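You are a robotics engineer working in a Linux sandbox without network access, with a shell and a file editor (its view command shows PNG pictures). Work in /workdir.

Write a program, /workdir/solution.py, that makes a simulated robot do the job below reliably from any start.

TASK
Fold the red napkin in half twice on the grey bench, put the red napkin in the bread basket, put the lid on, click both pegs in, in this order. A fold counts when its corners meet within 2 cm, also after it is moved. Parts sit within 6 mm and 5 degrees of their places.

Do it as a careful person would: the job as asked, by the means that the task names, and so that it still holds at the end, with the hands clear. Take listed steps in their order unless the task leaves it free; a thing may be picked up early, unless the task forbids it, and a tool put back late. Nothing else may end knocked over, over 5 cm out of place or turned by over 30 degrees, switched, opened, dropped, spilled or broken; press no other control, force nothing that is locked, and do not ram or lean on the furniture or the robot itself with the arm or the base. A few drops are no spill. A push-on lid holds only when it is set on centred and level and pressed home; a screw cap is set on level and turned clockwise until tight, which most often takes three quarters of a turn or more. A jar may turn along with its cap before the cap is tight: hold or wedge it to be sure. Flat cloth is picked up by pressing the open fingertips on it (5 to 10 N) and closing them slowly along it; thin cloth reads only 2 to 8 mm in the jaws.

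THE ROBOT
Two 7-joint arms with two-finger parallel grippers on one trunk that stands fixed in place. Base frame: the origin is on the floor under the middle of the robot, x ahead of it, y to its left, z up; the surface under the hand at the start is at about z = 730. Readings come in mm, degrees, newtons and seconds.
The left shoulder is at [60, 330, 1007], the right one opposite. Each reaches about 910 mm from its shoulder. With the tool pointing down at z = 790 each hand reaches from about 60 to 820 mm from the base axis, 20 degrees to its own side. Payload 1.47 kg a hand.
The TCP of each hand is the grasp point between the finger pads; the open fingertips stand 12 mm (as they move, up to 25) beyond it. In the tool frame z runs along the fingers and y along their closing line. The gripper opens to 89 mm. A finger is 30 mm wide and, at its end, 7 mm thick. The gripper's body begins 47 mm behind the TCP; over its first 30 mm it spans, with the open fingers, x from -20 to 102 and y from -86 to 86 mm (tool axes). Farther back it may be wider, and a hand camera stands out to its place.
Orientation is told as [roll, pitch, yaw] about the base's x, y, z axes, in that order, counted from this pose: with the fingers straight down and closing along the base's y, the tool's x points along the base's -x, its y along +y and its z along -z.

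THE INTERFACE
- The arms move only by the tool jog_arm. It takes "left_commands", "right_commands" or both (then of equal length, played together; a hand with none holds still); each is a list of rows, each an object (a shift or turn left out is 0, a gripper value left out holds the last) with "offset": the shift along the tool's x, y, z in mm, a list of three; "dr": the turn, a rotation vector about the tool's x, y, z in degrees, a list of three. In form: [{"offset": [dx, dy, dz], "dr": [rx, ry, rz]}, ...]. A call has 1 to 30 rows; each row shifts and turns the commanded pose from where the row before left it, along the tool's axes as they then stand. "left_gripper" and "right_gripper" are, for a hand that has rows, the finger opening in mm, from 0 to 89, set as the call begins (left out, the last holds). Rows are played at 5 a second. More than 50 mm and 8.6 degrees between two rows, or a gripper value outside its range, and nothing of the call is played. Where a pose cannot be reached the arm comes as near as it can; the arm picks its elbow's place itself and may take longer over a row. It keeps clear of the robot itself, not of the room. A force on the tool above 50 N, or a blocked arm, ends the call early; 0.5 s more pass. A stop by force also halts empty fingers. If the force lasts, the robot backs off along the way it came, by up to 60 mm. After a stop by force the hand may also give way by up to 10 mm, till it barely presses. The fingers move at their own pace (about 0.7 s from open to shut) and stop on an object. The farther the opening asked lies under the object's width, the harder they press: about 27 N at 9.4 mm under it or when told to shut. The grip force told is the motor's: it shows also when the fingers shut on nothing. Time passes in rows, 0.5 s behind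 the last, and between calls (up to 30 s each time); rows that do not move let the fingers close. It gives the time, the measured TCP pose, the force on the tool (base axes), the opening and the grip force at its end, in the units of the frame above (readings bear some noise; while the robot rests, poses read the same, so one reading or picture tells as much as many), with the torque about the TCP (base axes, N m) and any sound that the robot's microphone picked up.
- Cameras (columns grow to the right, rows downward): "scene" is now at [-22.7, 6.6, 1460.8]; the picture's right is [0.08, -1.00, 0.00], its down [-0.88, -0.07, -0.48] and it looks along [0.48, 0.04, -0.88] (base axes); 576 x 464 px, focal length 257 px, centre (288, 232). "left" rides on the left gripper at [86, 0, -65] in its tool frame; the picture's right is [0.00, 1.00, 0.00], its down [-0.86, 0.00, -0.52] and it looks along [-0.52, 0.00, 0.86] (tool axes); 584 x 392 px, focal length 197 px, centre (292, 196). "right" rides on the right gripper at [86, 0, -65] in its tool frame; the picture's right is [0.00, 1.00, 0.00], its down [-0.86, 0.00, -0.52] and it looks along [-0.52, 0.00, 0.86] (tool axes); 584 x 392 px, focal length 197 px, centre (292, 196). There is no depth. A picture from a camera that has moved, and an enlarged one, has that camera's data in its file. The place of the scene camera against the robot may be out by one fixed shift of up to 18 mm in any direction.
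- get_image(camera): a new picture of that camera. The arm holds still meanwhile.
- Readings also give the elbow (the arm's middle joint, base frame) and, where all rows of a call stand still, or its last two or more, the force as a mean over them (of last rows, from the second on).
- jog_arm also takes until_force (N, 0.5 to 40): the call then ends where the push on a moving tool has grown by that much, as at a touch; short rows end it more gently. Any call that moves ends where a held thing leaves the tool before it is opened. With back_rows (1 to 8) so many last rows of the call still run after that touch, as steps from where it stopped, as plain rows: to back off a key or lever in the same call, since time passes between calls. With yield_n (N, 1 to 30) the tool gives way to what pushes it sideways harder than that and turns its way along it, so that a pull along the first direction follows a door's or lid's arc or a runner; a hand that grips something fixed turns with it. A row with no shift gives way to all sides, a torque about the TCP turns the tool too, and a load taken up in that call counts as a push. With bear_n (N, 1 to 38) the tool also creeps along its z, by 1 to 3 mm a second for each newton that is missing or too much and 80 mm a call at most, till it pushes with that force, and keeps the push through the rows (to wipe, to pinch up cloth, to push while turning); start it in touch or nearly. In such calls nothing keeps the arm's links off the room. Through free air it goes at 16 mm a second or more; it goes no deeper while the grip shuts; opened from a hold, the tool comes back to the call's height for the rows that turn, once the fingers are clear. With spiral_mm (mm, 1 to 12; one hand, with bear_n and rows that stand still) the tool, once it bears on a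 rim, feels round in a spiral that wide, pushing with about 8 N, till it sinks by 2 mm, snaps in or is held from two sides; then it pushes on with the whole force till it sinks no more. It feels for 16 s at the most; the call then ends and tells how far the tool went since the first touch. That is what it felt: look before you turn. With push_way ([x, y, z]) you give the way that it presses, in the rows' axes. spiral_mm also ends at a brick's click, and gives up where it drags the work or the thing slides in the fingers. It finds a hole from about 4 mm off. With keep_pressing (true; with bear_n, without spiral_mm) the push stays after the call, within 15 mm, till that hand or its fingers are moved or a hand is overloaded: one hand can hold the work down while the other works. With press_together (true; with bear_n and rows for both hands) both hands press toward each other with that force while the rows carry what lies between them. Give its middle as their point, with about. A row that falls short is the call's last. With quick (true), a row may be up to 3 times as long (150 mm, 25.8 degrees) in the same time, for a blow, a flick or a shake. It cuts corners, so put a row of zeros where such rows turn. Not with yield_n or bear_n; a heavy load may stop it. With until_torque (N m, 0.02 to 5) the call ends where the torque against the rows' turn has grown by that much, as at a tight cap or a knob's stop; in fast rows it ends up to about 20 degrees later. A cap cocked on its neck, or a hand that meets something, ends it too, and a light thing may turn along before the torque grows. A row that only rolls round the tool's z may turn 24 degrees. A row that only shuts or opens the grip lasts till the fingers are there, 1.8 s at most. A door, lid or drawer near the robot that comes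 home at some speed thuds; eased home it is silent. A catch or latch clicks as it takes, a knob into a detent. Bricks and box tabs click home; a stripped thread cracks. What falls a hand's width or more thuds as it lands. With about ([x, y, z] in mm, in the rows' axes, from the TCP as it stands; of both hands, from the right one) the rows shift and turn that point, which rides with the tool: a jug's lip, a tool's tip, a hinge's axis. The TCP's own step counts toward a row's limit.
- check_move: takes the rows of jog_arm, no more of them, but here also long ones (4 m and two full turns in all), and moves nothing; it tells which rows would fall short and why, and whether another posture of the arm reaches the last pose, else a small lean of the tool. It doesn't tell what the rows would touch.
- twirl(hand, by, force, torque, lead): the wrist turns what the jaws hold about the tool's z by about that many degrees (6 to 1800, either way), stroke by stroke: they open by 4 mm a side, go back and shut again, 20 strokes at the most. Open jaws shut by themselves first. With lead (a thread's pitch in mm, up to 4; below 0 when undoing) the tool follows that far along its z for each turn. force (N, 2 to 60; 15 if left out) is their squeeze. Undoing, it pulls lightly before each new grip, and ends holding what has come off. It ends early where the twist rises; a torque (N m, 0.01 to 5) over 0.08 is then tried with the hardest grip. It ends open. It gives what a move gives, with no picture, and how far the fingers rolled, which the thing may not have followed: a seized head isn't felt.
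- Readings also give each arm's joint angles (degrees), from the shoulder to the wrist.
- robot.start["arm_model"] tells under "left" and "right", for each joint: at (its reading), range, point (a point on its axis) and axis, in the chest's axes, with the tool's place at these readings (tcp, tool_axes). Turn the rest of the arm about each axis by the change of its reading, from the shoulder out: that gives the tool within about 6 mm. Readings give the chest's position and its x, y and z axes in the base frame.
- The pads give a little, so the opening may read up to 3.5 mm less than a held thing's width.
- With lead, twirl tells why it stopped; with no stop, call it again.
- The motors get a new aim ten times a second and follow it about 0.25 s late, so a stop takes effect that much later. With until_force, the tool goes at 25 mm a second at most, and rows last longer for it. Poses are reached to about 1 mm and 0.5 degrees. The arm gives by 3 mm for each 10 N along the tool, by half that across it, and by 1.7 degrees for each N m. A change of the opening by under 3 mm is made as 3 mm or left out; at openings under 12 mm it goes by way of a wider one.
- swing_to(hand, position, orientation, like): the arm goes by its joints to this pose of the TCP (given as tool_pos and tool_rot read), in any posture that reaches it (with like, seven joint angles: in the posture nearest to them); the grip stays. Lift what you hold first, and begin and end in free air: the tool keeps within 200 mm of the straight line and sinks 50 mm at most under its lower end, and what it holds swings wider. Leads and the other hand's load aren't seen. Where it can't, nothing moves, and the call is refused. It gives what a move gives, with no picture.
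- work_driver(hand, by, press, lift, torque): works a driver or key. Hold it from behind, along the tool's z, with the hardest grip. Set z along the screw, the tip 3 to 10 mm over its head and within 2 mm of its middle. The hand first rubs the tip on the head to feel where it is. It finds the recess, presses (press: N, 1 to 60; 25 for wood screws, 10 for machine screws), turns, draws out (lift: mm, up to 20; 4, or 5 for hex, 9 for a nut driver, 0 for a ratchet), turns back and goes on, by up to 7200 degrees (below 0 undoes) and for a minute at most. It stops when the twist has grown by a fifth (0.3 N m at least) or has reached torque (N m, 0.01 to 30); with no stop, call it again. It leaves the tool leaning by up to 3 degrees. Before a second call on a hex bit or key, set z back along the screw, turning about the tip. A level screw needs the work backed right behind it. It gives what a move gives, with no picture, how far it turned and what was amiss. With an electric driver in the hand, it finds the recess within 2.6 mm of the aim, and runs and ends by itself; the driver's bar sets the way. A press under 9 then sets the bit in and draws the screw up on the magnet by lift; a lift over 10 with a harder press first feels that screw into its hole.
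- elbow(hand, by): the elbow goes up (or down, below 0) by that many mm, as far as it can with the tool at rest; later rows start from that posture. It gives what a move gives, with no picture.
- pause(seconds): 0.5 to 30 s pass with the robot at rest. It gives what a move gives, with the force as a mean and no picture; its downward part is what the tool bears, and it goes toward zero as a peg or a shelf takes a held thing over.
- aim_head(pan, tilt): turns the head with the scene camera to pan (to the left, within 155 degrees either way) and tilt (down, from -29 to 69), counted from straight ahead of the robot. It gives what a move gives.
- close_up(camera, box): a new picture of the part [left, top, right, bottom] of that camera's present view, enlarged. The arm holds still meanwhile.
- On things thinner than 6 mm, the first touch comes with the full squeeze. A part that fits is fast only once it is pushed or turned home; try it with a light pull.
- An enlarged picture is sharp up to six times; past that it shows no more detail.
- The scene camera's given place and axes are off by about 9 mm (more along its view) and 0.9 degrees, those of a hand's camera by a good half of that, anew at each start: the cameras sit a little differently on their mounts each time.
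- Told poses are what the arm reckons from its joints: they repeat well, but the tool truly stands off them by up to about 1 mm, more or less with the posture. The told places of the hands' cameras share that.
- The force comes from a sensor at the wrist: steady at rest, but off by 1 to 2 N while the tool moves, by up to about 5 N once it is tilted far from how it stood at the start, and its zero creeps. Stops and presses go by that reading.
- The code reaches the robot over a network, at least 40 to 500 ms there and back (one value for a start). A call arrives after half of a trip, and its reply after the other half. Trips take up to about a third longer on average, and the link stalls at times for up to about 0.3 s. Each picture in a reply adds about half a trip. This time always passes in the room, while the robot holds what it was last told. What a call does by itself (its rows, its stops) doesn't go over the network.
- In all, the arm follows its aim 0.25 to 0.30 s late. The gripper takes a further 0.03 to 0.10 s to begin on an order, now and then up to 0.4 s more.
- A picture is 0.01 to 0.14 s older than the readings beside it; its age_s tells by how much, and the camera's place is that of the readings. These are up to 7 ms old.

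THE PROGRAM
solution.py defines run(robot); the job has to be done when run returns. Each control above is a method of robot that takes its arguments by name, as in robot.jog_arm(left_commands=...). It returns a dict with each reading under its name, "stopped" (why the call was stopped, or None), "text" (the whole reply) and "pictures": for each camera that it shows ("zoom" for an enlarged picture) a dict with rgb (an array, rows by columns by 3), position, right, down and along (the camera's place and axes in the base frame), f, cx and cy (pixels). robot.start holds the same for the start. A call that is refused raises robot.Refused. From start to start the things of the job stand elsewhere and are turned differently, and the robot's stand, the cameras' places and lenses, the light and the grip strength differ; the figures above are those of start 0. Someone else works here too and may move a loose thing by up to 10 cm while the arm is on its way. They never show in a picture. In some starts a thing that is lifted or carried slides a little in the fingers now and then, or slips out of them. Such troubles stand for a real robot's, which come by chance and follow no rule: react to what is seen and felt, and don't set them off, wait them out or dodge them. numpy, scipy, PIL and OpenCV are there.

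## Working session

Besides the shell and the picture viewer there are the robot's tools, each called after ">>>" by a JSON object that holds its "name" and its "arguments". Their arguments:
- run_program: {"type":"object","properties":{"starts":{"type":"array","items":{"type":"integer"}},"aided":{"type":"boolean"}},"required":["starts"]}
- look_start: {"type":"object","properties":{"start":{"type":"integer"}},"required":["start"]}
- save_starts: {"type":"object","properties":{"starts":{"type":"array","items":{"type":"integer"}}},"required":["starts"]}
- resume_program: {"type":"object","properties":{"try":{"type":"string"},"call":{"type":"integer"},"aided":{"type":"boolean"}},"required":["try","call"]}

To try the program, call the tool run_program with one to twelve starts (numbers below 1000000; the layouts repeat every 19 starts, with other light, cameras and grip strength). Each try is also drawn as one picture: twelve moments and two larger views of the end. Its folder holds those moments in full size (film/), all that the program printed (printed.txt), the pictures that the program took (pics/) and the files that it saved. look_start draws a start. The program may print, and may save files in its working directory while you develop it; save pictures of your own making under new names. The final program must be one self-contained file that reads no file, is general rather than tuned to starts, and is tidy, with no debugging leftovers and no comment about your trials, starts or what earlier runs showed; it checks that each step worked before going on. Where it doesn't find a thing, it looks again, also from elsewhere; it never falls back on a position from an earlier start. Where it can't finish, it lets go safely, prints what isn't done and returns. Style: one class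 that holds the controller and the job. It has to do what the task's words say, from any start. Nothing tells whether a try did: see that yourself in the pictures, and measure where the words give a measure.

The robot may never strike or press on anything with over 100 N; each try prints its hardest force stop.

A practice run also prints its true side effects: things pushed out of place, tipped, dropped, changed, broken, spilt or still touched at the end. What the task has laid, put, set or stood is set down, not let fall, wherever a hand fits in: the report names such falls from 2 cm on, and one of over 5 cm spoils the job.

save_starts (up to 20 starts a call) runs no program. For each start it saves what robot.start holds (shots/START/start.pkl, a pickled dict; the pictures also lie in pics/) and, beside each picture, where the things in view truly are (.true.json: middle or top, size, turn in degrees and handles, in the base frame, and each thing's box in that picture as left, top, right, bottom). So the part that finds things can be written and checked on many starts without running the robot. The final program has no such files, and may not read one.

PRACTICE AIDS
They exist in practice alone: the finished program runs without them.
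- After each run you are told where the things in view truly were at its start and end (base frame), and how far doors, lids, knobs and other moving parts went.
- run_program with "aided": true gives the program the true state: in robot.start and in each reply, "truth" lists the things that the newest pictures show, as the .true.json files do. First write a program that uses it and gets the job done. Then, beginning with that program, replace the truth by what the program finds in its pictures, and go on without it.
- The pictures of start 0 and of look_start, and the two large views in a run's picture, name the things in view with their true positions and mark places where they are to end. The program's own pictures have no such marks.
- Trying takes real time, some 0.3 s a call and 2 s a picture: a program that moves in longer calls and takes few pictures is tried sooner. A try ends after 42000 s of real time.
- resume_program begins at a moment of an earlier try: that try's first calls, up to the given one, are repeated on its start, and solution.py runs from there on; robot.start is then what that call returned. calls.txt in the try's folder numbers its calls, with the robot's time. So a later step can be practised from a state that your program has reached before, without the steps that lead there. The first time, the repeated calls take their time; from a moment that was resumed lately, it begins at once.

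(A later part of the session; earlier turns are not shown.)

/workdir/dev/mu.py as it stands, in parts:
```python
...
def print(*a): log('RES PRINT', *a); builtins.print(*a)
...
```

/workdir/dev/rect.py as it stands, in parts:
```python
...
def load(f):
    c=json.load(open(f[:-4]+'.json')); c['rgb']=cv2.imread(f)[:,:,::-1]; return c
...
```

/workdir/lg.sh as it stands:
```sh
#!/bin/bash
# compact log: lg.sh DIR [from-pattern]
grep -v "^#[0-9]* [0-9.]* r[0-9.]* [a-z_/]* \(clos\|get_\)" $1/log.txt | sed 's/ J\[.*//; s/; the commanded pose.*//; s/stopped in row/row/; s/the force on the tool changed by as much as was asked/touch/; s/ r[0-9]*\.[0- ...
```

```bash
cd /workdir; ./lg.sh runs/131_start1003 180 | grep -A70 "RES part True" | head -90
```

```text
RES part True min 43
#202 485.2 measure_lid/locate/look/travel left=9 l [ 493.5 279.3 1016.9] y-90 l[-0. 13.] F[0.1, 0.1, 0.5] o32.4/0
#204 488.4 put_lid/carry_lid/travel left=8 leftG=50.0 l [494.4 342.9 839.1] y-74 F[0.1, -0.1, 0.2] o50.4/0
#206 490.3 put_lid/carry_lid/take_knob left=2 leftG=50.0 l [493.2 342.2 785.5] y-74 F[-0.5, -0.4, 0.4] o50.4/0
#207 492.0 put_lid/carry_lid/take_knob left=4 until_force=8 l [494.6 343.6 764.9] y-74 F[0.0, -0.2, 0.4] o50.4/0
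#208 494.0 put_lid/carry_lid/take_knob/hold left=1 leftG=0.0 l [494.1 343.1 764.7] y-74 F[0.5, 0.0, 0.4] o32.1/28
#209 496.5 carry_lid/make_room/rest/travel right=8 r [ 400.5 -441. 1009.8] y90 F[-0.4, -0.2, 0.1] o39.6/0
#210 498.1 put_lid/carry_lid left=4 l [494.1 343. 840.1] y-74 F[0.1, 0.0, -1.4] o32.1/28
#211 501.5 put_lid/carry_lid left=13 l [558.6 -20.2 837.4] y-155 F[0.2, 0.0, -1.3] o31.5/28
#212 503.2 put_lid/carry_lid/travel left=4 l [558.1 -19.7 791. ] y-154 F[0.0, 0.0, -1.4] o31.5/28
#213 505.9 put_lid/carry_lid left=8 until_force=4 l [559.5 -21.3 764.6] y-154 F[0.0, -0.1, -1.3] o31.5/28 > row 8 (left hand): touch
#214 507.1 put_lid/carry_lid/let_go/hold left=1 leftG=50.0 l [558.9 -20.6 764.4] y-154 F[-0.1, 0.0, 0.1] o49.5/0
#215 508.6 put_lid/carry_lid/let_go left=3 l [558.9 -20.6 824.3] y-154 F[0.2, -0.3, 0.0] o49.5/0
#216 512.4 look/make_room/rest/travel left=14 l [ 399.7 441. 1009.8] y-90 F[0.3, -0.1, 0.3] o49.5/0
#217 515.2 put_lid/locate/look/travel right=10 r [ 623. -301.5 1046.8] y90 l[ 0. -13.] F[-0.5, -0.2, 0.1] o39.6/0
#219 519.0 measure_lid/locate/look/travel right=12 r [ 541.7 43.6 1017. ] y90 l[ 4. -13.] F[-0.5, -0.2, 0.2] o39.6/0
#221 524.2 put_lid/carry_lid/travel right=18 rightG=50.0 r [556.9 -19.8 839. ] y-158 F[-0.5, -0.1, 0.2] o49.5/0
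#223 526.2 put_lid/carry_lid/take_knob right=2 rightG=50.0 r [556.3 -20.6 785.3] y-157 F[-0.2, -0.4, 0.3] o49.5/0
#224 527.9 put_lid/carry_lid/take_knob right=4 until_force=8 r [555.3 -21.3 764.4] y-158 F[-0.6, -0.5, -0.1] o49.5/0
#225 529.1 put_lid/carry_lid/take_knob/hold right=1 rightG=0.0 r [555.6 -22.2 764.6] y-158 F[-0.6, -1.2, 0.3] o32.1/28
#226 530.7 put_lid/carry_lid right=4 r [555.6 -21.4 839.8] y-158 F[-0.4, -0.2, -1.7] o32.1/28
#227 534.4 put_lid/carry_lid right=12 r [ 623.7 -366.5 838.6] y-155 F[-0.5, 0.0, -1.7] o31.5/28
#228 535.8 put_lid/carry_lid/travel right=3 r [ 623.8 -365.1 825.2] y-154 F[-0.5, -0.1, -1.7] o31.5/28
#229 537.4 put_lid/carry_lid right=8 until_force=4 r [ 623.9 -365.3 818. ] y-154 F[-0.6, -0.4, -1.6] o31.5/28 > row 4 (right hand): touch
#230 538.7 put_lid/carry_lid right=7 until_force=6 r [ 624.8 -365.5 817.7] y-154 F[-0.5, -0.5, -0.6] o31.5/28 > row 3 (right hand): touch
#231 540.1 put_lid/carry_lid right=7 until_force=8 r [ 624.5 -365.3 817.7] y-154 F[-0.9, -0.2, 0.0] o31.5/28 > row 3 (right hand): touch
RES PRINT Trying again: the lid does not sink onto the basket
#232 543.4 recover/put_back/travel right=11 r [555.5 -21.5 789. ] y-158 F[-0.6, -0.2, -1.7] o31.5/28
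#233 545.2 recover/put_back right=5 until_force=4 r [555.2 -22.1 765.7] y-158 F[-0.3, -0.2, -1.8] o31.5/28
#234 546.5 recover/put_back/hold left=1 right=1 leftG=67.5 rightG=49.5 l [ 399.8 440.1 1009.3] y-90 F[0.3, -0.1, 0.4] o67.5/0 r [555.8 -22.3 765.4] y-158 F[-0.4, -0.4, 0.0] o49.5/0
#235 548.0 recover/put_back left=3 right=3 l [ 399.6 439.8 1069.7] y-90 F[0.1, -0.1, 0.3] o67.5/0 r [555.8 -22.2 825.8] y-158 F[-0.4, -0.1, 0.1] o49.5/0
#236 552.3 recover/rest/travel left=17 right=17 l [ 399.9 440.7 1009.5] y-90 F[0.3, 0.0, 0.5] o67.5/0 r [ 399.5 -440. 1011. ] y90 F[-0.5, 0.1, -0.1] o49.5/0
#237 554.6 recover/survey/travel left=7 right=7 l [ 390.5 489.9 1129.5] y-90 F[0.2, -0.1, 0.2] o67.5/0 r [ 390.1 -449.8 1129.5] y90 F[-0.3, -0.1, 0.1] o49.5/0
#240 559.1 recover/survey/travel left=14 l [ 390.9 80.2 1130.4] y-90 F[0.1, -0.1, 0.3] o67.5/0
#242 562.8 note_weaves/locate/look/travel right=11 r [ 623.7 -301.6 1047.1] y90 l[ -0. -13.] F[-0.4, -0.2, 0.1] o49.5/0
#244 566.0 look/make_room/rest/travel right=8 r [ 398.8 -439.2 1009.3] y90 F[-0.2, -0.1, -0.1] o49.5/0
#245 568.8 note_weaves/locate/look/travel left=10 l [ 523.2 -79.4 1017.8] y-90 l[ 6. 13.] F[0.3, -0.1, 0.7] o67.5/0
#247 573.7 look/make_room/rest/travel left=14 l [ 397.9 440.7 1011. ] y-90 F[0.1, -0.2, 0.4] o67.5/0
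#248 576.6 put_lid/locate/look/travel right=10 r [ 624.6 -302.4 1045.7] y90 l[ -0. -13.] F[-0.8, 0.0, 0.2] o49.5/0
#250 580.3 measure_lid/locate/look/travel right=12 r [ 538.1 41.7 1019.6] y90 l[ 4. -13.] F[-0.4, -0.6, 0.3] o49.5/0
#252 585.3 put_lid/carry_lid/travel right=18 rightG=50.0 r [557.6 -18.1 839.4] y-153 F[-0.3, -0.4, 0.3] o49.5/0
#254 587.1 put_lid/carry_lid/take_knob right=2 rightG=50.0 r [555.4 -20.3 786.4] y-153 F[-0.4, -0.1, 0.7] o49.5/0
#255 588.8 put_lid/carry_lid/take_knob right=4 until_force=8 r [556.2 -20.7 763.3] y-153 F[-0.3, -0.3, 0.6] o49.5/0
#256 590.8 put_lid/carry_lid/take_knob/hold right=1 rightG=0.0 r [556.2 -20.6 762.9] y-153 F[-0.5, -0.1, 0.1] o32.1/28
#257 592.4 put_lid/carry_lid right=4 r [555.5 -21.2 837.7] y-153 F[-0.4, -0.5, -1.9] o32.1/28
#258 594.3 put_lid/carry_lid right=12 r [ 587.9 -179.9 838.6] y-154 F[-0.6, 0.0, 0.1] o0.0/23 > row 6 (right hand): the held thing left the tool
RES PRINT Trying again: something slipped out of a hand
#259 595.7 recover/put_back/hold left=1 right=1 leftG=85.5 rightG=40.0 l [ 398.2 440.2 1011.1] y-90 F[0.1, -0.2, 0.4] o85.5/0 r [ 587.6 -180. 838.5] y-154 F[-0.3, 0.1, 0.1] o39.9/0
#260 597.1 recover/put_back left=3 right=3 l [ 397.8 440.2 1071.1] y-90 F[0.2, -0.3, 0.3] o85.5/0 r [ 587.6 -180.5 899.1] y-154 F[-0.7, -0.5, -0.1] o39.9/0
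#261 601.5 recover/rest/travel left=17 right=17 l [ 399.8 439.8 1009.3] y-90 F[0.2, -0.1, 0.4] o85.5/0 r [ 399.9 -440.1 1009.4] y90 F[-0.4, -0.2, 0.4] o39.9/0
#262 603.1 recover/ease_arms/straighten right=4 r [ 380.9 -329.6 1080. ] y90 F[-0.3, -0.1, 0.1] o39.9/0
#263 607.3 recover/ease_arms/straighten swin hand=right position=[380.0, -330.0, 1105.0] orientation=[0, 0, 160] like=[5, -10, 0, 120, 0, 70, 0] r [ 380.1 -330.5 1079.8] y160 F[-0.
#264 610.8 recover/survey/travel left=13 right=13 l [ 480.3 581. 1129.1] y-90 F[0.1, -0.2, 0.2] o85.5/0 r [ 480. -358.9 1130.1] y90 F[-0.5, -0.2, 0.2] o39.9/0
#267 615.2 recover/survey/travel left=14 l [ 478.2 169.8 1130.9] y-90 F[0.3, -0.4, 0.4] o85.5/0
RES PRINT Trying again: the lid or the basket is not seen
#269 617.1 recover/put_back/hold left=1 right=1 leftG=89.0 rightG=57.9 l [ 478.2 169.8 1130.9] y-90 F[0.2, -0.4, 0.4] o88.8/0 r [ 479.9 -358.9 1130.1] y90 F[-0.4, -0.3, -0.1] o57.9
#270 618.5 recover/put_back left=3 right=3 l [ 479.2 170.4 1191. ] y-90 F[0.4, -0.1, 0.4] o88.8/0 r [ 479.6 -358.9 1190.4] y90 F[-0.3, -0.2, -0.2] o57.9/0
#271 621.5 recover/rest/travel left=10 right=10 l [ 399.5 439.6 1010.7] y-90 F[0.1, -0.3, 0.4] o88.8/0 r [ 399.4 -440. 1009.1] y90 F[-0.1, -0.5, 0.3] o57.9/0
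#272 624.0 recover/survey/travel left=8 right=8 l [ 440.5 540.1 1129.6] y-90 F[0.2, -0.2, 0.0] o88.8/0 r [ 440.2 -400. 1130.3] y90 F[-0.3, -0.2, -0.2] o57.9/0
#275 628.5 recover/survey/travel left=14 l [ 439.6 130.1 1131.6] y-90 F[0.1, -0.2, 0.3] o88.8/0
#277 632.0 note_weaves/locate/look/travel right=10 r [ 615.6 -236.9 1047.4] y90 l[ 0. -13.] F[-0.2, -0.3, 0.1] o57.9/0
#280 634.9 note_weaves/locate/look/travel right=5 r [ 641. -229.2 1046.6] y90 l[ 0. -13.] F[-0.4, -0.5, 0.0] o57.9/0
#283 638.8 look/make_room/rest/travel left=10 l [ 400.9 440.5 1009.9] y-90 F[0.2, -0.2, 0.4] o88.8/0
#284 640.8 note_weaves/locate/look/travel right=6 r [ 578.8 -193.2 1047.6] y90 l[ -0. -13.] F[-0.3, -0.1, 0.3] o57.9/0
#287 644.6 look/make_room/rest/travel right=9 r [ 400.4 -440.1 1011. ] y90 F[-0.5, 0.1, 0.0] o57.9/0
#288 648.9 note_weaves/locate/look/travel left=17 l [ 510.7 -124.2 1021.4] y-90 l[13. 13.] F[0.4, -0.2, 0.5] o88.8/0
#291 651.4 look/make_room/rest/travel right=3 r [ 400. -461.5 1009.9] y90 F[-0.2, -0.2, 0.1] o57.9/0
#292 653.4 note_weaves/locate/look/travel left=6 l [ 441. -181.1 1021.9] y-90 l[17. 13.] F[0.5, -0.3, 0.4] o88.8/0
#295 656.3 note_weaves/locate/look/travel left=5 l [ 477.7 -162. 1021.7] y-90 l[16. 13.] F[0.5, -0.3, 0.5] o88.8/0
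#298 662.7 look/make_room/rest/travel left=16 l [ 400.2 438.8 1008.1] y-90 F[0.0, -0.1, 0.2] o88.8/0
#299 666.4 put_lid/locate/look/travel right=14 r [ 596.7 -75.7 1048.2] y90 l[ 0. -13.] F[-0.1, -0.1, 0.2] o57.9/0
```

```bash
cd /workdir; for r in 12[0-9] 13[01]; do grep -H "Trying again" runs/${r}_*/printed.txt 2>/dev/null; done | sed 's/.*Trying again: //' | cut -c1-60 | sort | uniq -c | sort -rn; echo; grep -l "does not sink" runs/*/printed.txt; echo; grep -l "job is done" runs/*/printed.txt | wc -l; ./lg.sh runs/131_start1001 220 | grep -B12 -A14 "does not enter" | head -70
```

```text
     27 something slipped out of a hand
     14 the hole for the peg is not seen
     13 the lid's knob is not seen
     13 no loose peg is seen
     11 the peg was missed
      6 the napkin was not caught
      4 the napkin's middle is not where it was seen
      4 the lid does not sink onto the basket
      3 the ridge in the napkin was missed
      3 the peg does not enter its hole
      3 the lid or the basket is not seen
      3 the lid lies askew
      2 stopped in row 1 (right hand): the force on the tool passed 
      1 the peg does not click in
      1 the napkin is not seen
      1 the knob was missed
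      1 the fingers landed on the knob
      1 the basket's holes are not seen
      1 stopped in row 16 (left hand): the force on the tool passed 
      1 stopped in row 15 (right hand): the force on the tool passed
      1 a hand does not get to its place

runs/089_start30/printed.txt
runs/116_start55/printed.txt
runs/116_start60/printed.txt
runs/129_start81/printed.txt
runs/129_start86/printed.txt
runs/129_start89/printed.txt
runs/131_start1003/printed.txt

34
#337 696.4 click_peg/stand_peg/hand_over right=4 until_force=6 r [469.2 102.9 831.4] y-172 l[-20. 38.] F[0.6, 0.8, 0.3] o40.0/0 > stops so far: 2, the hardest at 50 N
#338 697.4 click_peg/stand_peg/hand_over/hold right=1 rightG=0.0 r [468.6 103. 831.7] y-172 l[-20. 38.] F[-0.2, 0.8, 0.8] o21.2/28 > stops so far: 2, the hardest at 50 N
#339 698.5 click_peg/stand_peg/hand_over/hold left=1 leftG=40.0 l [471.7 117. 805. ] y-90 l[ 0. -45.] F[0.4, 1.0, -1.1] o40.4/0 > stops so far: 2, the hardest at 50 N
#340 699.9 click_peg/stand_peg/hand_over left=4 l [470.2 159.4 847. ] y-90 l[ -0. -45.] F[0.3, 1.1, -1.1] o40.4/0 > stops so far: 2, the hardest at 50 N
#341 702.6 look/make_room/rest/travel left=10 l [ 400.2 440.3 1010.3] y-90 F[0.5, 0.5, -1.4] o40.4/0 > stops so far: 2, the hardest at 50 N
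#342 706.4 click_peg/stand_peg/look/travel right=16 r [ 236.3 -186.8 874.7] y107 F[0.4, 0.2, -0.4] o20.8/28 > stops so far: 2, the hardest at 50 N
#344 712.7 click_peg/stand_peg/look/travel right=27 r [ 285.6 -351.4 874.4] y-73 F[0.4, 0.3, -0.1] o20.4/28 > stops so far: 2, the hardest at 50 N
#346 716.9 click_peg/stand_peg/travel right=17 r [ 258.8 -270.4 811.9] y-177 l[-18. -6.] F[0.2, 0.2, -0.1] o20.4/29 > stops so far: 2, the hardest at 50 N
#347 718.4 click_peg/stand_peg right=7 until_force=10 r [ 259. -270.2 804.3] y-177 l[-18. -6.] F[0.3, 0.0, 0.6] o20.4/28 > stops so far: 2, the hardest at 50 N > row 4 (right hand): touch
#348 727.6 click_peg/stand_peg/hold right=3 bear_n=10 spiral_mm=4 r [ 253.8 -270.3 796.4] y-178 l[-18. -6.] F[0.1, 0.2, 1.3][0.03, 0.02, 0.03] o20.4/28 > the right tool went since the first touch: [-5.6, 0.2, -7.7] > sto
#349 741.3 click_peg/stand_peg/hold right=3 bear_n=10 spiral_mm=4 r [ 247.9 -278.5 795.2] y-179 l[-17. -6.] F[4.1, -0.5, 6.4][-0.02, -0.09, 0.0] o20.4/28 > the right tool went since the first touch: [-6.4, -8.3, -1.3] > 
#350 743.3 click_peg/stand_peg right=3 r [ 244.8 -279.1 821.9] y-179 l[-18. -6.] F[-1.1, 0.2, -2.0] o20.4/28 > stops so far: 2, the hardest at 50 N
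RES PRINT Trying again: the peg does not enter its hole
#351 746.3 recover/put_back/travel right=12 r [476. 65.1 801.5] y-172 l[-19. 40.] F[-8.0, 1.7, 40.9] o20.4/28 > stops so far: 2, the hardest at 50 N
#352 747.3 recover/put_back/travel right=1 r [475.6 68.1 801. ] y-171 l[-19. 40.] F[0.0, 1.8, 0.5] o20.4/28 > stops so far: 3, the hardest at 67 N > row 1 (right hand): the force on the tool passed its limit at 67 N (the
RES PRINT Trying again: row 1 (right hand): the force on the tool passed its limit at 67 N (the readings are from after the stop)
#353 748.8 recover/put_back/hold left=1 right=1 leftG=58.4 rightG=40.0 l [ 400.4 439.9 1010.3] y-90 F[0.5, 0.8, -1.9] o58.4/0 r [476.9 67.1 802.1] y-171 l[-19. 40.] F[0.2, 2.8, 3.2] o39.6/0 > stops so far: 3, the hardest
#354 750.0 recover/put_back left=3 right=3 l [ 400. 439.9 1070.2] y-90 F[0.6, 0.2, -1.5] o58.4/0 r [476.7 65.9 860.2] y-171 l[-19. 40.] F[0.3, 1.0, 0.4] o39.6/0 > stops so far: 3, the hardest at 67 N
#355 753.9 recover/rest/travel left=16 right=16 l [ 400.5 439.9 1010.2] y-90 F[0.6, 0.5, -1.3] o58.4/0 r [ 401.1 -441.1 1009.4] y90 F[0.3, 0.2, -0.3] o39.6/0 > stops so far: 3, the hardest at 67 N
#356 756.3 recover/survey/travel left=9 right=9 l [ 479.9 580.3 1129.7] y-90 F[0.6, 0.5, -1.7] o58.4/0 r [ 480.2 -359.5 1129.6] y90 F[0.4, 0.3, 0.2] o39.6/0 > stops so far: 3, the hardest at 67 N
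#359 760.1 recover/survey/travel left=14 l [ 479. 169.7 1129.9] y-90 F[0.7, 0.8, -1.9] o58.4/0 > stops so far: 3, the hardest at 67 N
RES PRINT Trying again: the lid or the basket is not seen
#361 761.7 recover/put_back/hold left=1 right=1 leftG=76.4 rightG=57.6 l [ 479.2 169.7 1129.9] y-90 F[0.7, 0.7, -2.0] o76.5/0 r [ 480.5 -359.4 1129.3] y90 F[0.3, 0.4, -0.1] o57.6/0 > stops so far: 3, the hardest at 67 N
#362 763.8 recover/put_back left=3 right=3 l [ 479.3 169.4 1189.4] y-90 F[0.9, 0.3, -1.8] o76.5/0 r [ 479.9 -359.6 1189.2] y90 F[0.1, 0.0, 0.0] o57.6/0 > stops so far: 3, the hardest at 67 N
#363 766.4 recover/rest/travel left=10 right=10 l [ 399.9 441.1 1010.6] y-90 F[0.5, 0.5, -1.5] o76.5/0 r [ 399.5 -440.3 1009.6] y90 F[0.4, -0.2, -0.2] o57.6/0 > stops so far: 3, the hardest at 67 N
#364 768.7 recover/survey/travel left=8 right=8 l [ 439.3 539.8 1129.7] y-90 F[0.5, 0.6, -1.7] o76.5/0 r [ 440.4 -399.8 1130.8] y90 F[0.3, 0.4, -0.1] o57.6/0 > stops so far: 3, the hardest at 67 N
#367 772.5 recover/survey/travel left=14 l [ 441.3 129.3 1131. ] y-90 F[0.6, 0.6, -2.0] o76.5/0 > stops so far: 3, the hardest at 67 N
```

```bash
cd /workdir; for d in 116_start55 116_start60 129_start81 129_start86 129_start89; do echo == $d; ./lg.sh runs/$d 170 | grep "carry_lid.*until_force\|does not sink\|take_knob/hold\|Trying again" | tail -14 | sed 's/put_lid\///'; done
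```

```text
== 116_start55
#307 745.9 carry_lid/take_knob/hold left=1 leftG=0.0 l [366.3 447.3 764.5] y164 F[-0.8, 0.9, 0.8] o32.0/28
#312 757.8 carry_lid/set_down left=8 until_force=4.0 l [379.6 -40.5 764.9] y-171 F[-1.0, 0.3, 0.5] o32.0/28 > row 8 (left hand): touch
#323 777.8 carry_lid/take_knob right=4 until_force=8 r [380.3 -38.7 764.3] y-169 F[0.2, 0.0, 0.5] o49.9/0
#324 778.9 carry_lid/take_knob/hold right=1 rightG=0.0 r [380.1 -38.8 764.3] y-169 F[0.4, -0.5, 0.5] o32.0/28
#328 786.8 carry_lid/set_down right=8 until_force=4.0 r [ 363. -408.2 818.2] y-170 F[0.2, 0.0, -1.7] o31.7/28 > row 4 (right hand): touch
RES PRINT Trying again: the lid does not sink onto the basket
#352 830.5 carry_lid/take_knob right=4 until_force=8 r [379. -38.9 763.7] y-164 F[0.0, 0.2, 0.3] o49.6/0
#353 831.9 carry_lid/take_knob/hold right=1 rightG=0.0 r [378.8 -38.9 763.9] y-164 F[-0.4, -0.2, 0.7] o32.0/28
#357 839.6 carry_lid/set_down right=8 until_force=4.0 r [ 363.7 -407.9 818.3] y-171 F[-1.2, 0.4, 1.7] o31.7/27 > row 4 (right hand): touch
RES PRINT Trying again: the lid does not sink onto the basket
#383 888.9 carry_lid/take_knob right=4 until_force=8 r [378.1 -39.8 764. ] y-157 F[0.1, 0.0, 0.5] o49.6/0
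#384 890.0 carry_lid/take_knob/hold right=1 rightG=0.0 r [377.9 -39.8 764. ] y-157 F[-0.5, -0.7, 0.6] o32.0/28
#388 898.8 carry_lid/set_down right=8 until_force=4.0 r [ 363.5 -408.4 799.5] y-171 F[0.1, -0.9, -1.2] o32.0/28 > row 8 (right hand): touch
RES PRINT Trying again: something slipped out of a hand
== 116_start60
RES PRINT Trying again: the peg was missed
#245 556.5 carry_lid/take_knob left=4 until_force=8 l [377. 338.4 763.5] y85 F[0.3, 0.2, -0.1] o49.6/0 > stops so far: 1, the hardest at 50 N
#246 557.7 carry_lid/take_knob/hold left=1 leftG=0.0 l [377. 338.4 763.6] y85 F[0.7, 0.3, -0.1] o31.9/28 > stops so far: 1, the hardest at 50 N
#251 567.9 carry_lid/set_down left=8 until_force=4.0 l [425.7 -55.1 763.6] y135 F[0.1, 0.4, -2.1] o31.9/27 > stops so far: 1, the hardest at 50 N > row 8 (left ha
#262 585.7 carry_lid/take_knob right=4 until_force=8 r [424.7 -56. 763.6] y136 F[0.1, 0.1, 0.2] o49.6/0 > stops so far: 1, the hardest at 50 N
#263 586.7 carry_lid/take_knob/hold right=1 rightG=0.0 r [424.9 -55.8 764.7] y136 F[0.2, 0.6, 0.0] o31.9/28 > stops so far: 1, the hardest at 50 N
#267 594.1 carry_lid/set_down right=8 until_force=4.0 r [ 457. -441.7 817.4] y135 F[0.0, 0.4, -1.8] o31.9/28 > stops so far: 1, the hardest at 50 N > row 4 (right
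RES PRINT Trying again: the lid does not sink onto the basket
#293 640.1 carry_lid/take_knob right=4 until_force=8 r [423.7 -57.2 764.2] y131 F[-0.1, 0.4, 0.3] o49.6/0 > stops so far: 1, the hardest at 50 N
#294 641.4 carry_lid/take_knob/hold right=1 rightG=0.0 r [423.9 -57.4 764.4] y131 F[0.2, 0.6, -0.1] o31.9/28 > stops so far: 1, the hardest at 50 N
#298 649.6 carry_lid/set_down right=8 until_force=4.0 r [ 456.4 -442.3 800.7] y134 F[0.4, 0.4, -1.5] o31.9/28 > stops so far: 1, the hardest at 50 N > row 8 (righ
RES PRINT Trying again: something slipped out of a hand
RES PRINT Trying again: something slipped out of a hand
== 129_start81
#154 316.8 carry_lid/take_knob right=4 until_force=8 r [596.5 -34.7 764.5] y-131 F[0.2, -0.4, 0.8] o50.5/0
#155 318.1 carry_lid/take_knob/hold right=1 rightG=0.0 r [596.3 -34.7 764.4] y-131 F[0.2, -0.1, 1.2] o32.1/26
#159 325.8 carry_lid right=8 until_force=4 r [ 653.8 -404.1 818.5] y-131 F[0.2, -0.2, 0.7] o31.6/26 > row 4 (right hand): touch
#160 327.0 carry_lid right=7 until_force=6 r [ 652.8 -404. 818.7] y-131 F[0.0, -0.7, 1.6] o31.6/26 > row 3 (right hand): touch
#161 328.3 carry_lid right=7 until_force=8 r [ 652.8 -404.1 818.6] y-131 F[0.0, -0.2, 0.8] o31.6/25 > row 3 (right hand): touch
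RES PRINT Trying again: the lid does not sink onto the basket
#187 382.0 carry_lid/take_knob right=4 until_force=8 r [594.8 -37. 764.9] y-122 F[0.1, -0.3, 1.1] o49.7/0
#188 383.1 carry_lid/take_knob/hold right=1 rightG=0.0 r [594.7 -37. 765.1] y-122 F[-0.2, 0.0, 1.4] o32.1/26
#192 391.7 carry_lid right=8 until_force=4 r [ 653.6 -404. 800.1] y-131 F[0.2, -0.2, -0.5] o32.1/26 > row 8 (right hand): touch
RES PRINT Trying again: something slipped out of a hand
RES PRINT Trying again: something slipped out of a hand
RES PRINT Trying again: something slipped out of a hand
RES PRINT Trying again: something slipped out of a hand
RES PRINT Trying again: the peg does not enter its hole
== 129_start86
RES PRINT Trying again: the peg was missed
#168 362.8 carry_lid/take_knob left=4 until_force=8 l [421.5 401.9 764. ] y81 F[-0.2, -0.1, 0.1] o49.6/0
#169 364.6 carry_lid/take_knob/hold left=1 leftG=0.0 l [421.4 401.9 764.1] y81 F[-0.7, -0.1, 0.2] o31.9/28
#174 376.7 carry_lid left=8 until_force=4 l [515.5 -20.6 764.5] y66 F[-0.5, 0.1, -1.4] o31.9/28 > row 8 (left hand): touch
#185 401.8 carry_lid/take_knob right=4 until_force=8 r [515.6 -22.6 764.5] y-115 F[-0.1, 0.1, -0.2] o50.0/0
#186 403.1 carry_lid/take_knob/hold right=1 rightG=0.0 r [515.4 -22.6 764.5] y-115 F[0.0, 0.1, -0.1] o31.9/28
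#190 410.8 carry_lid right=8 until_force=4 r [ 584.9 -371.4 818.1] y-115 F[-0.1, 0.0, -1.0] o31.5/27 > row 4 (right hand): touch
#191 412.2 carry_lid right=7 until_force=6 r [ 584.7 -371.5 817.8] y-115 F[-0.9, -0.6, 2.0] o31.5/28 > row 3 (right hand): touch
#192 413.6 carry_lid right=7 until_force=8 r [ 584.7 -371.5 817.8] y-115 F[0.1, 0.2, -0.7] o31.5/28 > row 3 (right hand): touch
RES PRINT Trying again: the lid does not sink onto the basket
#218 469.8 carry_lid/take_knob right=4 until_force=8 r [515.4 -24. 764. ] y-111 F[-0.5, 0.2, -0.2] o49.6/0
#219 471.2 carry_lid/take_knob/hold right=1 rightG=0.0 r [515.2 -24. 764.4] y-111 F[-0.3, -0.2, -0.1] o31.9/28
#223 479.5 carry_lid right=8 until_force=4 r [ 584.2 -371.2 808.8] y-115 F[0.4, 2.0, 0.1] o31.9/28 > row 6 (right hand): touch
#224 481.2 carry_lid right=4 until_force=6 r [ 584.3 -372.8 800.3] y-115 F[0.1, 0.0, -1.8] o31.9/28 > row 4 (right hand): touch
== 129_start89
#148 313.0 carry_lid/take_knob/hold left=1 leftG=0.0 l [396.4 503.8 763.9] y-121 F[-0.6, -0.3, 0.2] o32.1/27
#153 324.6 carry_lid left=8 until_force=4 l [401.8 34.8 764.4] y-86 F[-0.7, 0.3, 0.3] o32.1/28 > row 8 (left hand): touch
#164 345.5 carry_lid/take_knob right=4 until_force=8 r [402.1 33.3 764. ] y-88 F[-0.5, 0.4, 0.0] o49.7/0
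#165 346.8 carry_lid/take_knob/hold right=1 rightG=0.0 r [402.2 33.1 764.1] y-88 F[-0.4, 0.7, 0.2] o32.1/27
#169 353.7 carry_lid right=8 until_force=4 r [ 408.7 -263.7 818.2] y-86 F[-0.8, -0.1, 0.1] o31.6/28 > row 4 (right hand): touch
#170 354.9 carry_lid right=7 until_force=6 r [ 408.6 -263.8 818.2] y-86 F[-0.6, 0.3, 0.4] o31.6/28 > row 3 (right hand): touch
#171 356.1 carry_lid right=7 until_force=8 r [ 408.6 -263.8 818.2] y-86 F[-0.9, -0.2, 0.7] o31.6/28 > row 3 (right hand): touch
RES PRINT Trying again: the lid does not sink onto the basket
#198 411.3 carry_lid/take_knob right=4 until_force=8 r [403.2 33.8 764.2] y-85 F[-0.8, 0.5, 0.3] o49.7/0
#199 412.6 carry_lid/take_knob/hold right=1 rightG=0.0 r [404. 33.1 764.6] y-85 F[-0.6, 0.4, 0.3] o32.1/28
RES PRINT Trying again: something slipped out of a hand
#224 463.4 carry_lid/take_knob right=4 until_force=8 r [404.8 31.7 764.6] y-85 F[-0.8, 0.4, 0.1] o50.0/0
#225 464.8 carry_lid/take_knob/hold right=1 rightG=0.0 r [404.8 31.5 764.4] y-85 F[-1.6, -0.6, 1.6] o32.1/27
#229 472.5 carry_lid right=8 until_force=4 r [ 407.4 -264.1 800.4] y-86 l[-1. 0.] F[-0.9, 0.4, -1.5] o32.1/28 > row 8 (right hand): touch
```

```bash
cd /workdir; for d in runs/1[123]*; do [ -f $d/log.txt ] && ./lg.sh $d 260 | grep -A1 -B1 "spiral_mm" | grep -v "^--" | sed 's/click_peg\///; s/> stops so far[^>]*//' | awk -v d=${d##*/} '{print d, $0}' | sed 's/ r \[/ [/; s/right=[0-9]* //; s/bear_n=10 //; s/the right tool went since the first touch//' | cut -c1-190; done | tail -90
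```

```text
112_start44 #319 692.8 stand_peg until_force=10 [ 356.5 -396.1 801.4] y-128 F[-0.2, 0.9, -0.1] o20.5/28 > row 5 (right hand): touch
112_start44 #320 710.1 stand_peg/hold spiral_mm=4 [ 355.9 -401.1 795.9] y-128 l[ 1. -0.] F[3.5, 0.2, 7.1][-0.2, -0.3, 0.01] o20.8/28 > : [-1.2, -5.0, -5.6]
112_start44 #321 711.5 stand_peg [ 351.3 -399.6 820.7] y-128 F[-0.4, 0.5, -0.6] o20.8/28
112_start44 #343 752.6 stand_peg until_force=10 [ 355.4 -404.8 805.3] y-126 F[-0.2, 0.3, -0.1] o20.5/28 > row 5 (right hand): touch
112_start44 #344 770.0 stand_peg/hold spiral_mm=4 [ 352.8 -408.1 794.6] y-126 l[ 1. -0.] F[2.0, -3.6, 7.8][-0.21, -0.18, 0.01] o20.8/28 > : [-3.6, -2.7, -10.2]
112_start44 #345 771.4 stand_peg [ 348.1 -405.1 819.9] y-126 F[-0.3, 0.6, -0.2] o20.8/28
112_start45 #293 583.5 stand_peg until_force=10 [ 647.2 -177.5 795.2] y58 F[0.5, -0.4, 0.0] o20.5/28 > row 7 (right hand): touch
112_start45 #294 591.5 stand_peg/hold spiral_mm=4 [ 641.5 -173.3 786.7] y59 F[0.7, -1.0, -0.3][0.16, -0.03, -0.01] o20.5/28 > : [-5.7, 4.7, -8.5] > row 3 (right hand): it sank and bears agai
112_start45 #295 592.5 stand_peg/let_go/hold rightG=40.0 [ 641.5 -173.2 786.7] y59 F[-0.1, -1.0, 0.1] o39.6/0
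112_start49 #301 733.6 stand_peg until_force=10 [ 562. -517.7 796.9] y-88 F[0.4, -0.2, -0.2] o20.8/28 > row 8 (right hand): touch
112_start49 #302 740.7 stand_peg/hold spiral_mm=4 [ 559. -520.7 789.7] y-88 F[0.2, -0.9, 0.4][0.17, 0.0, 0.01] o20.8/28 > : [-3.7, -2.6, -7.5] > row 3 (right hand): it sank and bears again, 
112_start49 #303 742.0 stand_peg/let_go/hold rightG=40.0 [ 559. -520.7 789.6] y-88 F[0.0, -1.0, -0.1] o39.5/0
112_start50 #242 616.0 stand_peg until_force=10 [ 656.9 -398.4 797.5] y-46 F[0.0, -0.3, 0.7] o20.8/28 > row 7 (right hand): touch
112_start50 #243 620.0 stand_peg/hold spiral_mm=4 [ 656.6 -398.2 790.8] y-46 F[0.3, -0.3, 0.7][0.0, -0.01, 0.01] o20.8/28 > : [-0.4, 0.3, -5.9] > row 3 (right hand): it sank and bears again,
112_start50 #244 621.6 stand_peg/let_go/hold rightG=40.0 [ 656.5 -398.1 790.7] y-46 F[0.1, -0.3, -0.4] o39.7/0
116_start55 #430 995.8 stand_peg until_force=10 [ 339.9 -261.2 797.5] y99 l[-3. -1.] F[-0.8, -0.2, 1.5] o20.8/28 > row 7 (right hand): touch
116_start55 #431 1002.6 stand_peg/hold spiral_mm=4 [ 342.5 -263.1 789.4] y99 l[-3. -1.] F[-0.4, -0.3, 0.5][0.08, -0.04, -0.02] o20.8/28 > : [2.3, -1.7, -8.2] > row 3 (right hand): it sank an
116_start55 #432 1003.7 stand_peg/let_go/hold rightG=40.0 [ 342.5 -263.1 789.4] y99 l[-3. -1.] F[-0.3, -0.5, 0.3] o39.7/0
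116_start55 #471 1084.2 stand_peg until_force=10 [ 386.9 -554.6 797.1] y-80 F[-0.9, -0.4, -0.5] o20.5/28 > row 7 (right hand): touch
116_start55 #472 1101.6 stand_peg/hold spiral_mm=4 [ 388. -550.6 792.1] y-80 F[-1.6, -0.9, 5.0][-0.12, 0.06, 0.0] o20.5/28 > : [0.4, 4.6, -4.6]
116_start55 #473 1103.3 stand_peg/let_go/hold rightG=40.0 [ 388. -550.6 792.2] y-80 F[-0.1, 0.1, 0.1] o39.7/0
116_start63 #383 925.3 stand_peg until_force=10 [ 535.6 -157.3 797.9] y53 F[0.0, 0.9, 0.8] o20.8/28 > row 7 (right hand): touch
116_start63 #384 932.0 stand_peg/hold spiral_mm=4 [ 534.1 -159.3 785.1] y53 F[0.6, 1.3, 2.2][-0.18, 0.05, 0.0] o20.8/28 > : [-1.4, -1.5, -7.3] > heard: snap > row 3 (right hand): it sank and
116_start63 #385 933.3 stand_peg/let_go/hold rightG=40.0 [ 534. -159.3 785. ] y53 F[0.2, 1.3, 0.8] o40.3/0
129_start81 #364 763.5 stand_peg until_force=10 [ 766.9 -498.5 800.2] y139 l[ 4. -1.] F[1.2, -1.2, 1.5] o20.5/26 > row 7 (right hand): touch
129_start81 #365 780.8 stand_peg/hold spiral_mm=4 [ 763.9 -502.4 795.2] y142 l[ 5. -1.] F[4.3, -2.9, 9.5][0.0, -0.08, 0.0] o20.8/26 > : [-3.2, -3.6, -4.7]
129_start81 #366 782.3 stand_peg [ 760.3 -500.4 816.6] y142 l[ 4. -1.] F[0.2, -0.6, 0.7] o20.8/26
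129_start85 #440 795.9 stand_peg until_force=10 [ 357.5 -357.1 795. ] y-99 l[-1. 0.] F[-0.1, 0.4, -1.4] o20.4/27 > row 8 (right hand): touch
129_start85 #441 801.3 stand_peg/hold spiral_mm=4 [ 357.9 -355.9 791.2] y-100 F[-0.1, 1.0, -0.1][0.06, 0.01, -0.02] o20.4/27 > : [-1.0, 1.3, -1.9] > heard: snap > row 3 (right hand): it sank
129_start85 #442 802.3 stand_peg/let_go/hold rightG=40.0 [ 357.9 -356. 791.3] y-100 F[0.0, 0.3, 0.8] o39.6/0
129_start86 #273 590.6 stand_peg until_force=10 [ 719.5 -433.9 800.1] y155 l[22. 0.] F[1.8, -0.3, 0.0] o20.4/28 > row 8 (right hand): touch
129_start86 #274 606.4 stand_peg/hold spiral_mm=4 [ 728.9 -440.7 788.9] y156 l[21. 1.] F[-0.9, 0.2, 2.5][0.01, 0.2, 0.04] o20.4/28 > : [8.9, -6.4, -10.6] > row 3 (right hand): it sank and be
129_start86 #275 607.6 stand_peg/let_go/hold rightG=40.0 [ 729.2 -440.9 787.6] y156 l[21. 1.] F[1.5, -0.3, -0.3] o39.7/0
129_start90 #213 420.4 stand_peg until_force=10 [ 320.9 -271.7 804. ] y107 l[-7. -2.] F[0.2, -0.5, -0.1] o20.8/28 > row 5 (right hand): touch
129_start90 #214 431.2 stand_peg/hold spiral_mm=4 [ 321.7 -269.4 795.7] y106 l[-7. -2.] F[0.4, -0.3, 0.6][0.05, 0.0, -0.02] o20.8/28 > : [0.7, 2.4, -8.2] > row 3 (right hand): it sank and be
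129_start90 #215 432.4 stand_peg [ 321.3 -269.4 826.1] y106 l[-7. -2.] F[-0.1, -0.2, -0.3] o20.8/28
129_start90 #246 494.9 stand_peg until_force=10 [ 322.2 -271.4 798.1] y107 l[-7. -1.] F[-0.2, -0.3, 1.1] o20.8/27 > row 7 (right hand): touch
129_start90 #247 504.7 stand_peg/hold spiral_mm=4 [ 321.3 -269.4 789.9] y106 l[-6. -1.] F[-0.4, -0.9, 0.8][0.07, -0.11, -0.02] o20.4/28 > : [-1.2, 1.9, -8.1] > row 3 (right hand): it sank an
129_start90 #248 505.7 stand_peg/let_go/hold rightG=40.0 [ 321.2 -269.4 789.9] y106 l[-6. -1.] F[-0.5, -0.3, 0.0] o39.6/0
130_start101 #244 559.0 stand_peg until_force=10 [ 358.3 -397.5 798.1] y-128 F[-0.2, 0.9, -0.1] o20.9/29 > row 6 (right hand): touch
130_start101 #245 564.7 stand_peg/hold spiral_mm=4 [ 355.3 -395.2 789.4] y-127 l[-0. 1.] F[-0.1, 0.6, 0.6][-0.1, -0.02, 0.02] o20.9/28 > : [-2.8, 1.9, -8.3] > row 3 (right hand): it sank and
130_start101 #246 565.9 stand_peg/let_go/hold rightG=40.0 [ 355.3 -395.2 789.3] y-127 l[-0. 1.] F[0.1, 0.5, -0.1] o39.6/0
130_start103 #449 913.5 stand_peg until_force=10 [ 517.8 -366.4 796.8] y155 F[0.2, 0.7, -0.8] o20.4/28 > row 8 (right hand): touch
130_start103 #450 930.7 stand_peg/hold spiral_mm=4 [ 514.7 -363.1 792.3] y155 F[-1.1, 2.8, 8.9][-0.12, 0.14, 0.02] o20.4/28 > : [-3.2, 3.2, -4.2]
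130_start103 #451 932.1 stand_peg/let_go/hold rightG=40.0 [ 514.6 -363.1 792.3] y155 F[0.5, 1.2, -0.2] o39.6/0
130_start103 #484 1004.1 stand_peg until_force=10 [ 777.6 -499.1 796.3] y151 l[ 6. -2.] F[0.7, 0.4, 0.4] o20.8/28 > row 7 (right hand): touch
130_start103 #485 1021.3 stand_peg/hold spiral_mm=4 [ 774.2 -500.7 791.1] y153 l[ 6. -2.] F[0.6, -4.5, 8.9][-0.46, 0.16, 0.05] o20.4/28 > : [-3.6, -1.5, -5.1]
130_start103 #486 1022.7 stand_peg/let_go/hold rightG=40.0 [ 774. -500.6 791. ] y153 l[ 6. -2.] F[0.4, 1.2, -0.3] o39.6/0
130_start92 #240 479.8 stand_peg until_force=10 [ 474.3 -488.4 795.2] y-100 F[0.4, 0.1, -2.3] o20.4/28 > row 7 (right hand): touch
130_start92 #241 481.6 stand_peg/hold spiral_mm=4 [ 475.2 -488.6 791.8] y-100 F[0.0, -0.1, -1.4][0.04, 0.02, -0.01] o20.4/28 > : [0.1, -0.1, -1.7] > heard: snap > row 3 (right hand): it sank
130_start92 #242 482.6 stand_peg/let_go/hold rightG=40.0 [ 475.5 -488.7 792.1] y-100 F[0.2, -0.3, -0.1] o39.6/0
130_start93 #230 477.3 stand_peg until_force=10 [ 385.5 -557.1 795.3] y-80 F[-1.2, 0.3, 0.4] o20.5/27 > row 7 (right hand): touch
130_start93 #231 494.7 stand_peg/hold spiral_mm=4 [ 384.7 -556.2 792.1] y-82 F[-3.9, -0.6, 10.7][-0.02, 0.35, -0.02] o20.5/27 > : [-1.8, 0.9, -3.0]
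130_start93 #232 496.2 stand_peg/let_go/hold rightG=40.0 [ 384.8 -556.1 792. ] y-82 F[0.3, 0.3, -0.1] o39.6/0
130_start98 #303 667.3 stand_peg until_force=10 [ 352.7 -549.5 793.5] y-136 F[-0.6, 0.5, -0.1] o20.3/28 > row 8 (right hand): touch
130_start98 #304 684.6 stand_peg/hold spiral_mm=4 [ 351.3 -548.6 789.4] y-136 F[0.3, -0.6, 8.7][-0.04, -0.05, -0.02] o20.9/28 > : [-2.1, 1.5, -4.0]
130_start98 #305 686.2 stand_peg/let_go/hold rightG=40.0 [ 351.2 -548.6 789.4] y-136 F[-0.2, 0.3, 0.9] o39.6/0
130_start99 #341 779.4 stand_peg until_force=10 [ 454.2 -230.9 797.7] y177 F[1.8, -1.3, 0.0] o20.9/27 > row 7 (right hand): touch
130_start99 #342 793.6 stand_peg/hold spiral_mm=4 [ 449.4 -229.2 784.3] y177 F[1.0, -0.9, 0.5][0.18, 0.02, 0.0] o20.9/28 > : [-4.0, 1.7, -6.3] > heard: snap > row 3 (right hand): it sank and
130_start99 #343 794.8 stand_peg/let_go/hold rightG=40.0 [ 449.3 -229.2 784.3] y177 F[0.4, -1.0, 0.0] o39.5/0
131_start1001 #347 718.4 stand_peg until_force=10 [ 259. -270.2 804.3] y-177 l[-18. -6.] F[0.3, 0.0, 0.6] o20.4/28 > row 4 (right hand): touch
131_start1001 #348 727.6 stand_peg/hold spiral_mm=4 [ 253.8 -270.3 796.4] y-178 l[-18. -6.] F[0.1, 0.2, 1.3][0.03, 0.02, 0.03] o20.4/28 > : [-5.6, 0.2, -7.7] > row 
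131_start1001 #349 741.3 stand_peg/hold spiral_mm=4 [ 247.9 -278.5 795.2] y-179 l[-17. -6.] F[4.1, -0.5, 6.4][-0.02, -0.09, 0.0] o20.4/28 > : [-6.4, -8.3, -1.3] 
131_start1001 #350 743.3 stand_peg [ 244.8 -279.1 821.9] y-179 l[-18. -6.] F[-1.1, 0.2, -2.0] o20.4/28 
131_start1005 #330 716.6 stand_peg until_force=10 [ 388.3 -555.6 795.8] y-81 F[-0.3, 0.2, 0.5] o20.8/28 > row 7 (right hand): touch
131_start1005 #331 719.5 stand_peg/hold spiral_mm=4 [ 388.3 -555.4 788.8] y-81 F[0.3, 0.2, 0.0][-0.11, -0.06, 0.01] o20.8/28 > : [-0.1, 0.1, -5.3] > row 3 (right hand): it sank and bears aga
131_start1005 #332 720.6 stand_peg/let_go/hold rightG=40.0 [ 388.2 -555.4 788.8] y-81 F[-0.4, 0.1, 0.3] o39.6/0
131_start1006 #301 678.5 stand_peg until_force=10 [ 513.1 -591.4 795.9] y-89 F[0.0, 0.9, -0.3] o20.8/28 > row 8 (right hand): touch
131_start1006 #302 696.1 stand_peg/hold spiral_mm=4 [ 509.5 -595.1 786.6] y-88 F[2.8, -3.6, 7.4][-0.25, -0.1, 0.01] o20.3/28 > : [-3.7, -3.3, -5.7]
131_start1006 #303 697.7 stand_peg/let_go/hold rightG=40.0 [ 509.4 -595.1 786.6] y-88 F[0.1, 0.6, -0.2] o39.7/0
131_start1008 #200 443.2 stand_peg until_force=10 [ 439.5 -277.3 801.7] y101 F[0.1, 0.0, 0.0] o20.4/28 > row 6 (right hand): touch
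131_start1008 #201 460.6 stand_peg/hold spiral_mm=4 [ 444.5 -275.9 795.8] y100 F[-1.5, -0.1, 1.5][0.0, 0.11, -0.01] o20.9/28 > : [4.9, 1.5, -5.8]
131_start1008 #202 478.3 stand_peg/hold spiral_mm=4 [ 444.7 -280.7 786.5] y100 l[ 1. -0.] F[3.5, -0.6, 6.1][-0.02, -0.27, 0.01] o20.9/28 > : [0.0, -4.6, -4.8]
131_start1008 #203 479.9 stand_peg/let_go/hold rightG=40.0 [ 444.6 -280.6 786.5] y100 l[ 1. -0.] F[-0.5, -0.2, -0.3] o39.6/0
131_start1009 #252 630.6 stand_peg until_force=10 [ 669.8 -478.6 797.3] y-63 F[-0.1, 0.8, 0.2] o20.9/28 > row 8 (right hand): touch
131_start1009 #253 634.8 stand_peg/hold spiral_mm=4 [ 670.4 -479. 791.2] y-63 l[ 1. -0.] F[-0.3, 0.3, 0.5][-0.06, 0.06, -0.02] o20.9/28 > : [-0.4, 0.0, -5.6] > row 3 (right hand): it sank an
131_start1009 #254 652.4 stand_peg/hold spiral_mm=4 [ 668.9 -475.8 787.2] y-63 l[ 1. -1.] F[-2.0, -3.3, 9.0][-0.12, 0.19, -0.01] o20.3/28 > : [-1.6, 3.3, -3.7]
131_start1009 #255 654.2 stand_peg/let_go/hold rightG=40.0 [ 668.9 -475.8 787.1] y-63 l[ 1. -1.] F[0.4, -0.1, -0.3] o39.7/0
```

```bash
cd /workdir; ./lg.sh runs/131_start1011 250 | grep -B3 "PRINT Trying again: row\|NO HOLDS" | sed 's/advance_napkin\///; s/prepare_napkin\///' ; grep "RES" runs/131_start1011/log.txt | grep "holds\|area\|TOP\|FLIP\|EAR\|NO H" | sed 's/array//g; s/RES //; s/{.*}//' | tr -s ' ' | awk '/^area/{printf "\n%s", $0; next}{printf " | %s", $0}' | cut -c1-170; python3 - <<'E'
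import pickle,glob,sys
import numpy as np
f=sorted(glob.glob('/workdir/runs/131_start1011/state_*.pkl'))[0]
d=pickle.load(open(f,'rb')); print(d['zone'],d['wall'],d['rack'],d['basket'].centre,d['basket'].yaw,d['lid'].centre)
E
```

```text
RES curl call 178 t 433
RES === curl seen 20
RES FLIP
RES NO HOLDS
--
#226 558.3 spread left=18 right=18 l [ 269.8 253.8 1080.8] y-90 F[-0.2, 0.1, -0.7] o2.3/6 r [ 270.7 -128.7 1080.1] y-90 F[-0.1, 0.1, -0.6] o3.1/12
#227 559.9 spread/hold left=4 right=4 l [ 270.1 253.7 1080.8] y-90 F[-0.6, -0.2, -0.6] o2.3/6 r [ 270.9 -128.8 1080. ] y-90 F[-0.3, 0.1, -0.6] o3.1/11
#228 564.1 spread left=16 right=16 l [632.3 253.7 749.1] y-90 l[-2. -0.] F[-7.2, 0.5, 4.3] o2.3/5 r [ 642.7 -129.8 750.9] y-90 F[0.3, 0.3, 0.6] o3.1/12 > stops so far: 1, the hardest at 50 N > row 16 (left hand): the for
RES PRINT Trying again: row 16 (left hand): the force on the tool passed its limit at 50 N (the readings are from after the stop)
--
#315 762.6 spread left=18 right=18 l [ 269.8 218.4 1080.5] y-90 F[-0.2, -0.1, -0.9] o2.3/28 r [ 270.8 -60.3 1080.1] y90 F[-0.3, -0.1, -1.0] o2.1/11 > stops so far: 1, the hardest at 50 N
#316 764.3 spread left=2 right=2 until_force=3.5 l [ 270.6 231.3 1080.3] y-90 F[-0.1, -2.5, -0.6] o2.3/28 r [ 269.1 -73. 1080.8] y90 F[-0.6, 2.0, -0.6] o2.1/12 > stops so far: 1, the hardest at 50 N > row 2 (left hand): 
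#317 767.9 spread left=16 right=16 l [552.9 230.1 781.8] y-90 F[-1.1, -1.7, -2.8] o2.3/28 r [552.1 -72.1 785.7] y90 l[-1. -0.] F[-0.2, 1.3, 0.3] o2.1/12 > stops so far: 2, the hardest at 50 N > row 15 (right hand): the f
RES PRINT Trying again: row 15 (right hand): the force on the tool passed its limit at 50 N (the readings are from after the stop)

area 0.32 min 2
area 0.32 min 3
area 0.32 min 4
area 0.32 min 5 | holds -1 [(([434., 129.]), 297, ([0., 0.])), (([535., -70.]), 117, ([0., 0.]))]
area 0.49 min 11 | holds 1 [(([648., 121.]), 276, ([ 1., -11.])), (([622., -19.]), 56, ([6., 9.]))]
area 0.59 min 15 | holds -1 [(([655., 134.]), 215, ([0., 0.])), (([425., -25.]), 215, ([0., 0.]))]
area 0.39 min 20 | TOP | holds 1 [(([570., 113.]), 225, ([0., 0.])), (([424., -42.]), 58, ([0., 0.]))]
area 0.52 min 26 | holds -1 [(([699., 223.]), 188, ([0., 0.])), (([436., 159.]), 203, ([0., 0.]))]
area 0.89 min 29
area 0.91 min 30 | holds -1 [(([678., 179.]), 181, ([0., 0.])), (([432., 177.]), 181, ([0., 0.]))]
area 0.89 min 33
area 0.95 min 35 | holds 1 [(([736., 211.]), 269, ([0., 0.])), (([735., -91.]), 89, ([1., 1.]))]
area 0.99 min 40
area 1.02 min 41 | FLIP | NO HOLDS
area 0.23 min 45 | TOP | holds -1 [(([449., 142.]), 306, ([ 6., -8.])), (([535., 24.]), 126, ([-6., 8.]))]
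area 0.32 min 51 | holds 1 [(([486., 172.]), 261, ([0., 0.])), (([445., -80.]), 81, ([0., 0.]))]
area 0.69 min 55
area 0.81 min 57 | holds 1 [(([627., 210.]), 231, ([0., 0.])), (([387., -91.]), 231, ([0., 0.]))]
area 0.29 min 63 | TOP | holds -1 [(([547., 168.]), 238, ([0., 0.])), (([383., -96.]), 238, ([0., 0.]))]
area 0.34 min 68 | TOP | holds 1 [(([527., 135.]), 244, ([0., 0.])), (([422., -81.]), 64, ([0., 0.]))]
area 0.45 min 71 | holds -1 [(([386., 208.]), 142, ([0., 0.])), (([611., 34.]), 142, ([0., 0.]))]
area 0.48 min 73 | TOP | holds 1 [(([408., 226.]), 310, ([0., 0.])), (([586., 10.]), 130, ([0., 0.]))]
area 0.62 min 77 | holds -1 [(([366., 149.]), 257, ([0., 0.])), (([353., -82.]), 97, ([0., 0.]))]
area 0.86 min 79
area 0.90 min 80 | holds -1 [(([719., 248.]), 228, ([0., 0.])), (([443., -59.]), 228, ([0., 0.]))]
area 0.45 min 84 | TOP | holds 1 [(([597., 75.]), 228, ([0., 0.])), (([441., -98.]), 228, ([0., 0.]))]
area 0.47 min 88 | TOP | holds -1 [(([642., 167.]), 179, ([0., 0.])), (([411., 173.]), 179, ([0., 0.]))]
area 0.42 min 93 | TOP | holds -1 [(([452., 266.]), 264, ([0., 0.])), (([421., -30.]), 84, ([0., 0.]))]
area 0.38 min 96 | TOP | holds -1 [(([416., 233.]), 269, ([0., 0.])), (([411., -65.]), 89, ([0., 0.]))]
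area 0.38 min 100 | TOP | holds -1 [(([409., 229.]), 271, ([0., 0.])), (([416., -70.]), 91, ([0., 0.]))]
area 0.36 min 104 | TOP | holds -1 [(([408., 237.]), 272, ([0., 0.])), (([418., -42.]), 92, ([0., 0.]))]
[505.5  63.  730. ] 871.0 namespace(centre=array([651., 280., 730.]), yaw=90.0) [ 596.66969243 -230.1341729   730.        ] 178.49873850431678 [470. 435. 730.]
```

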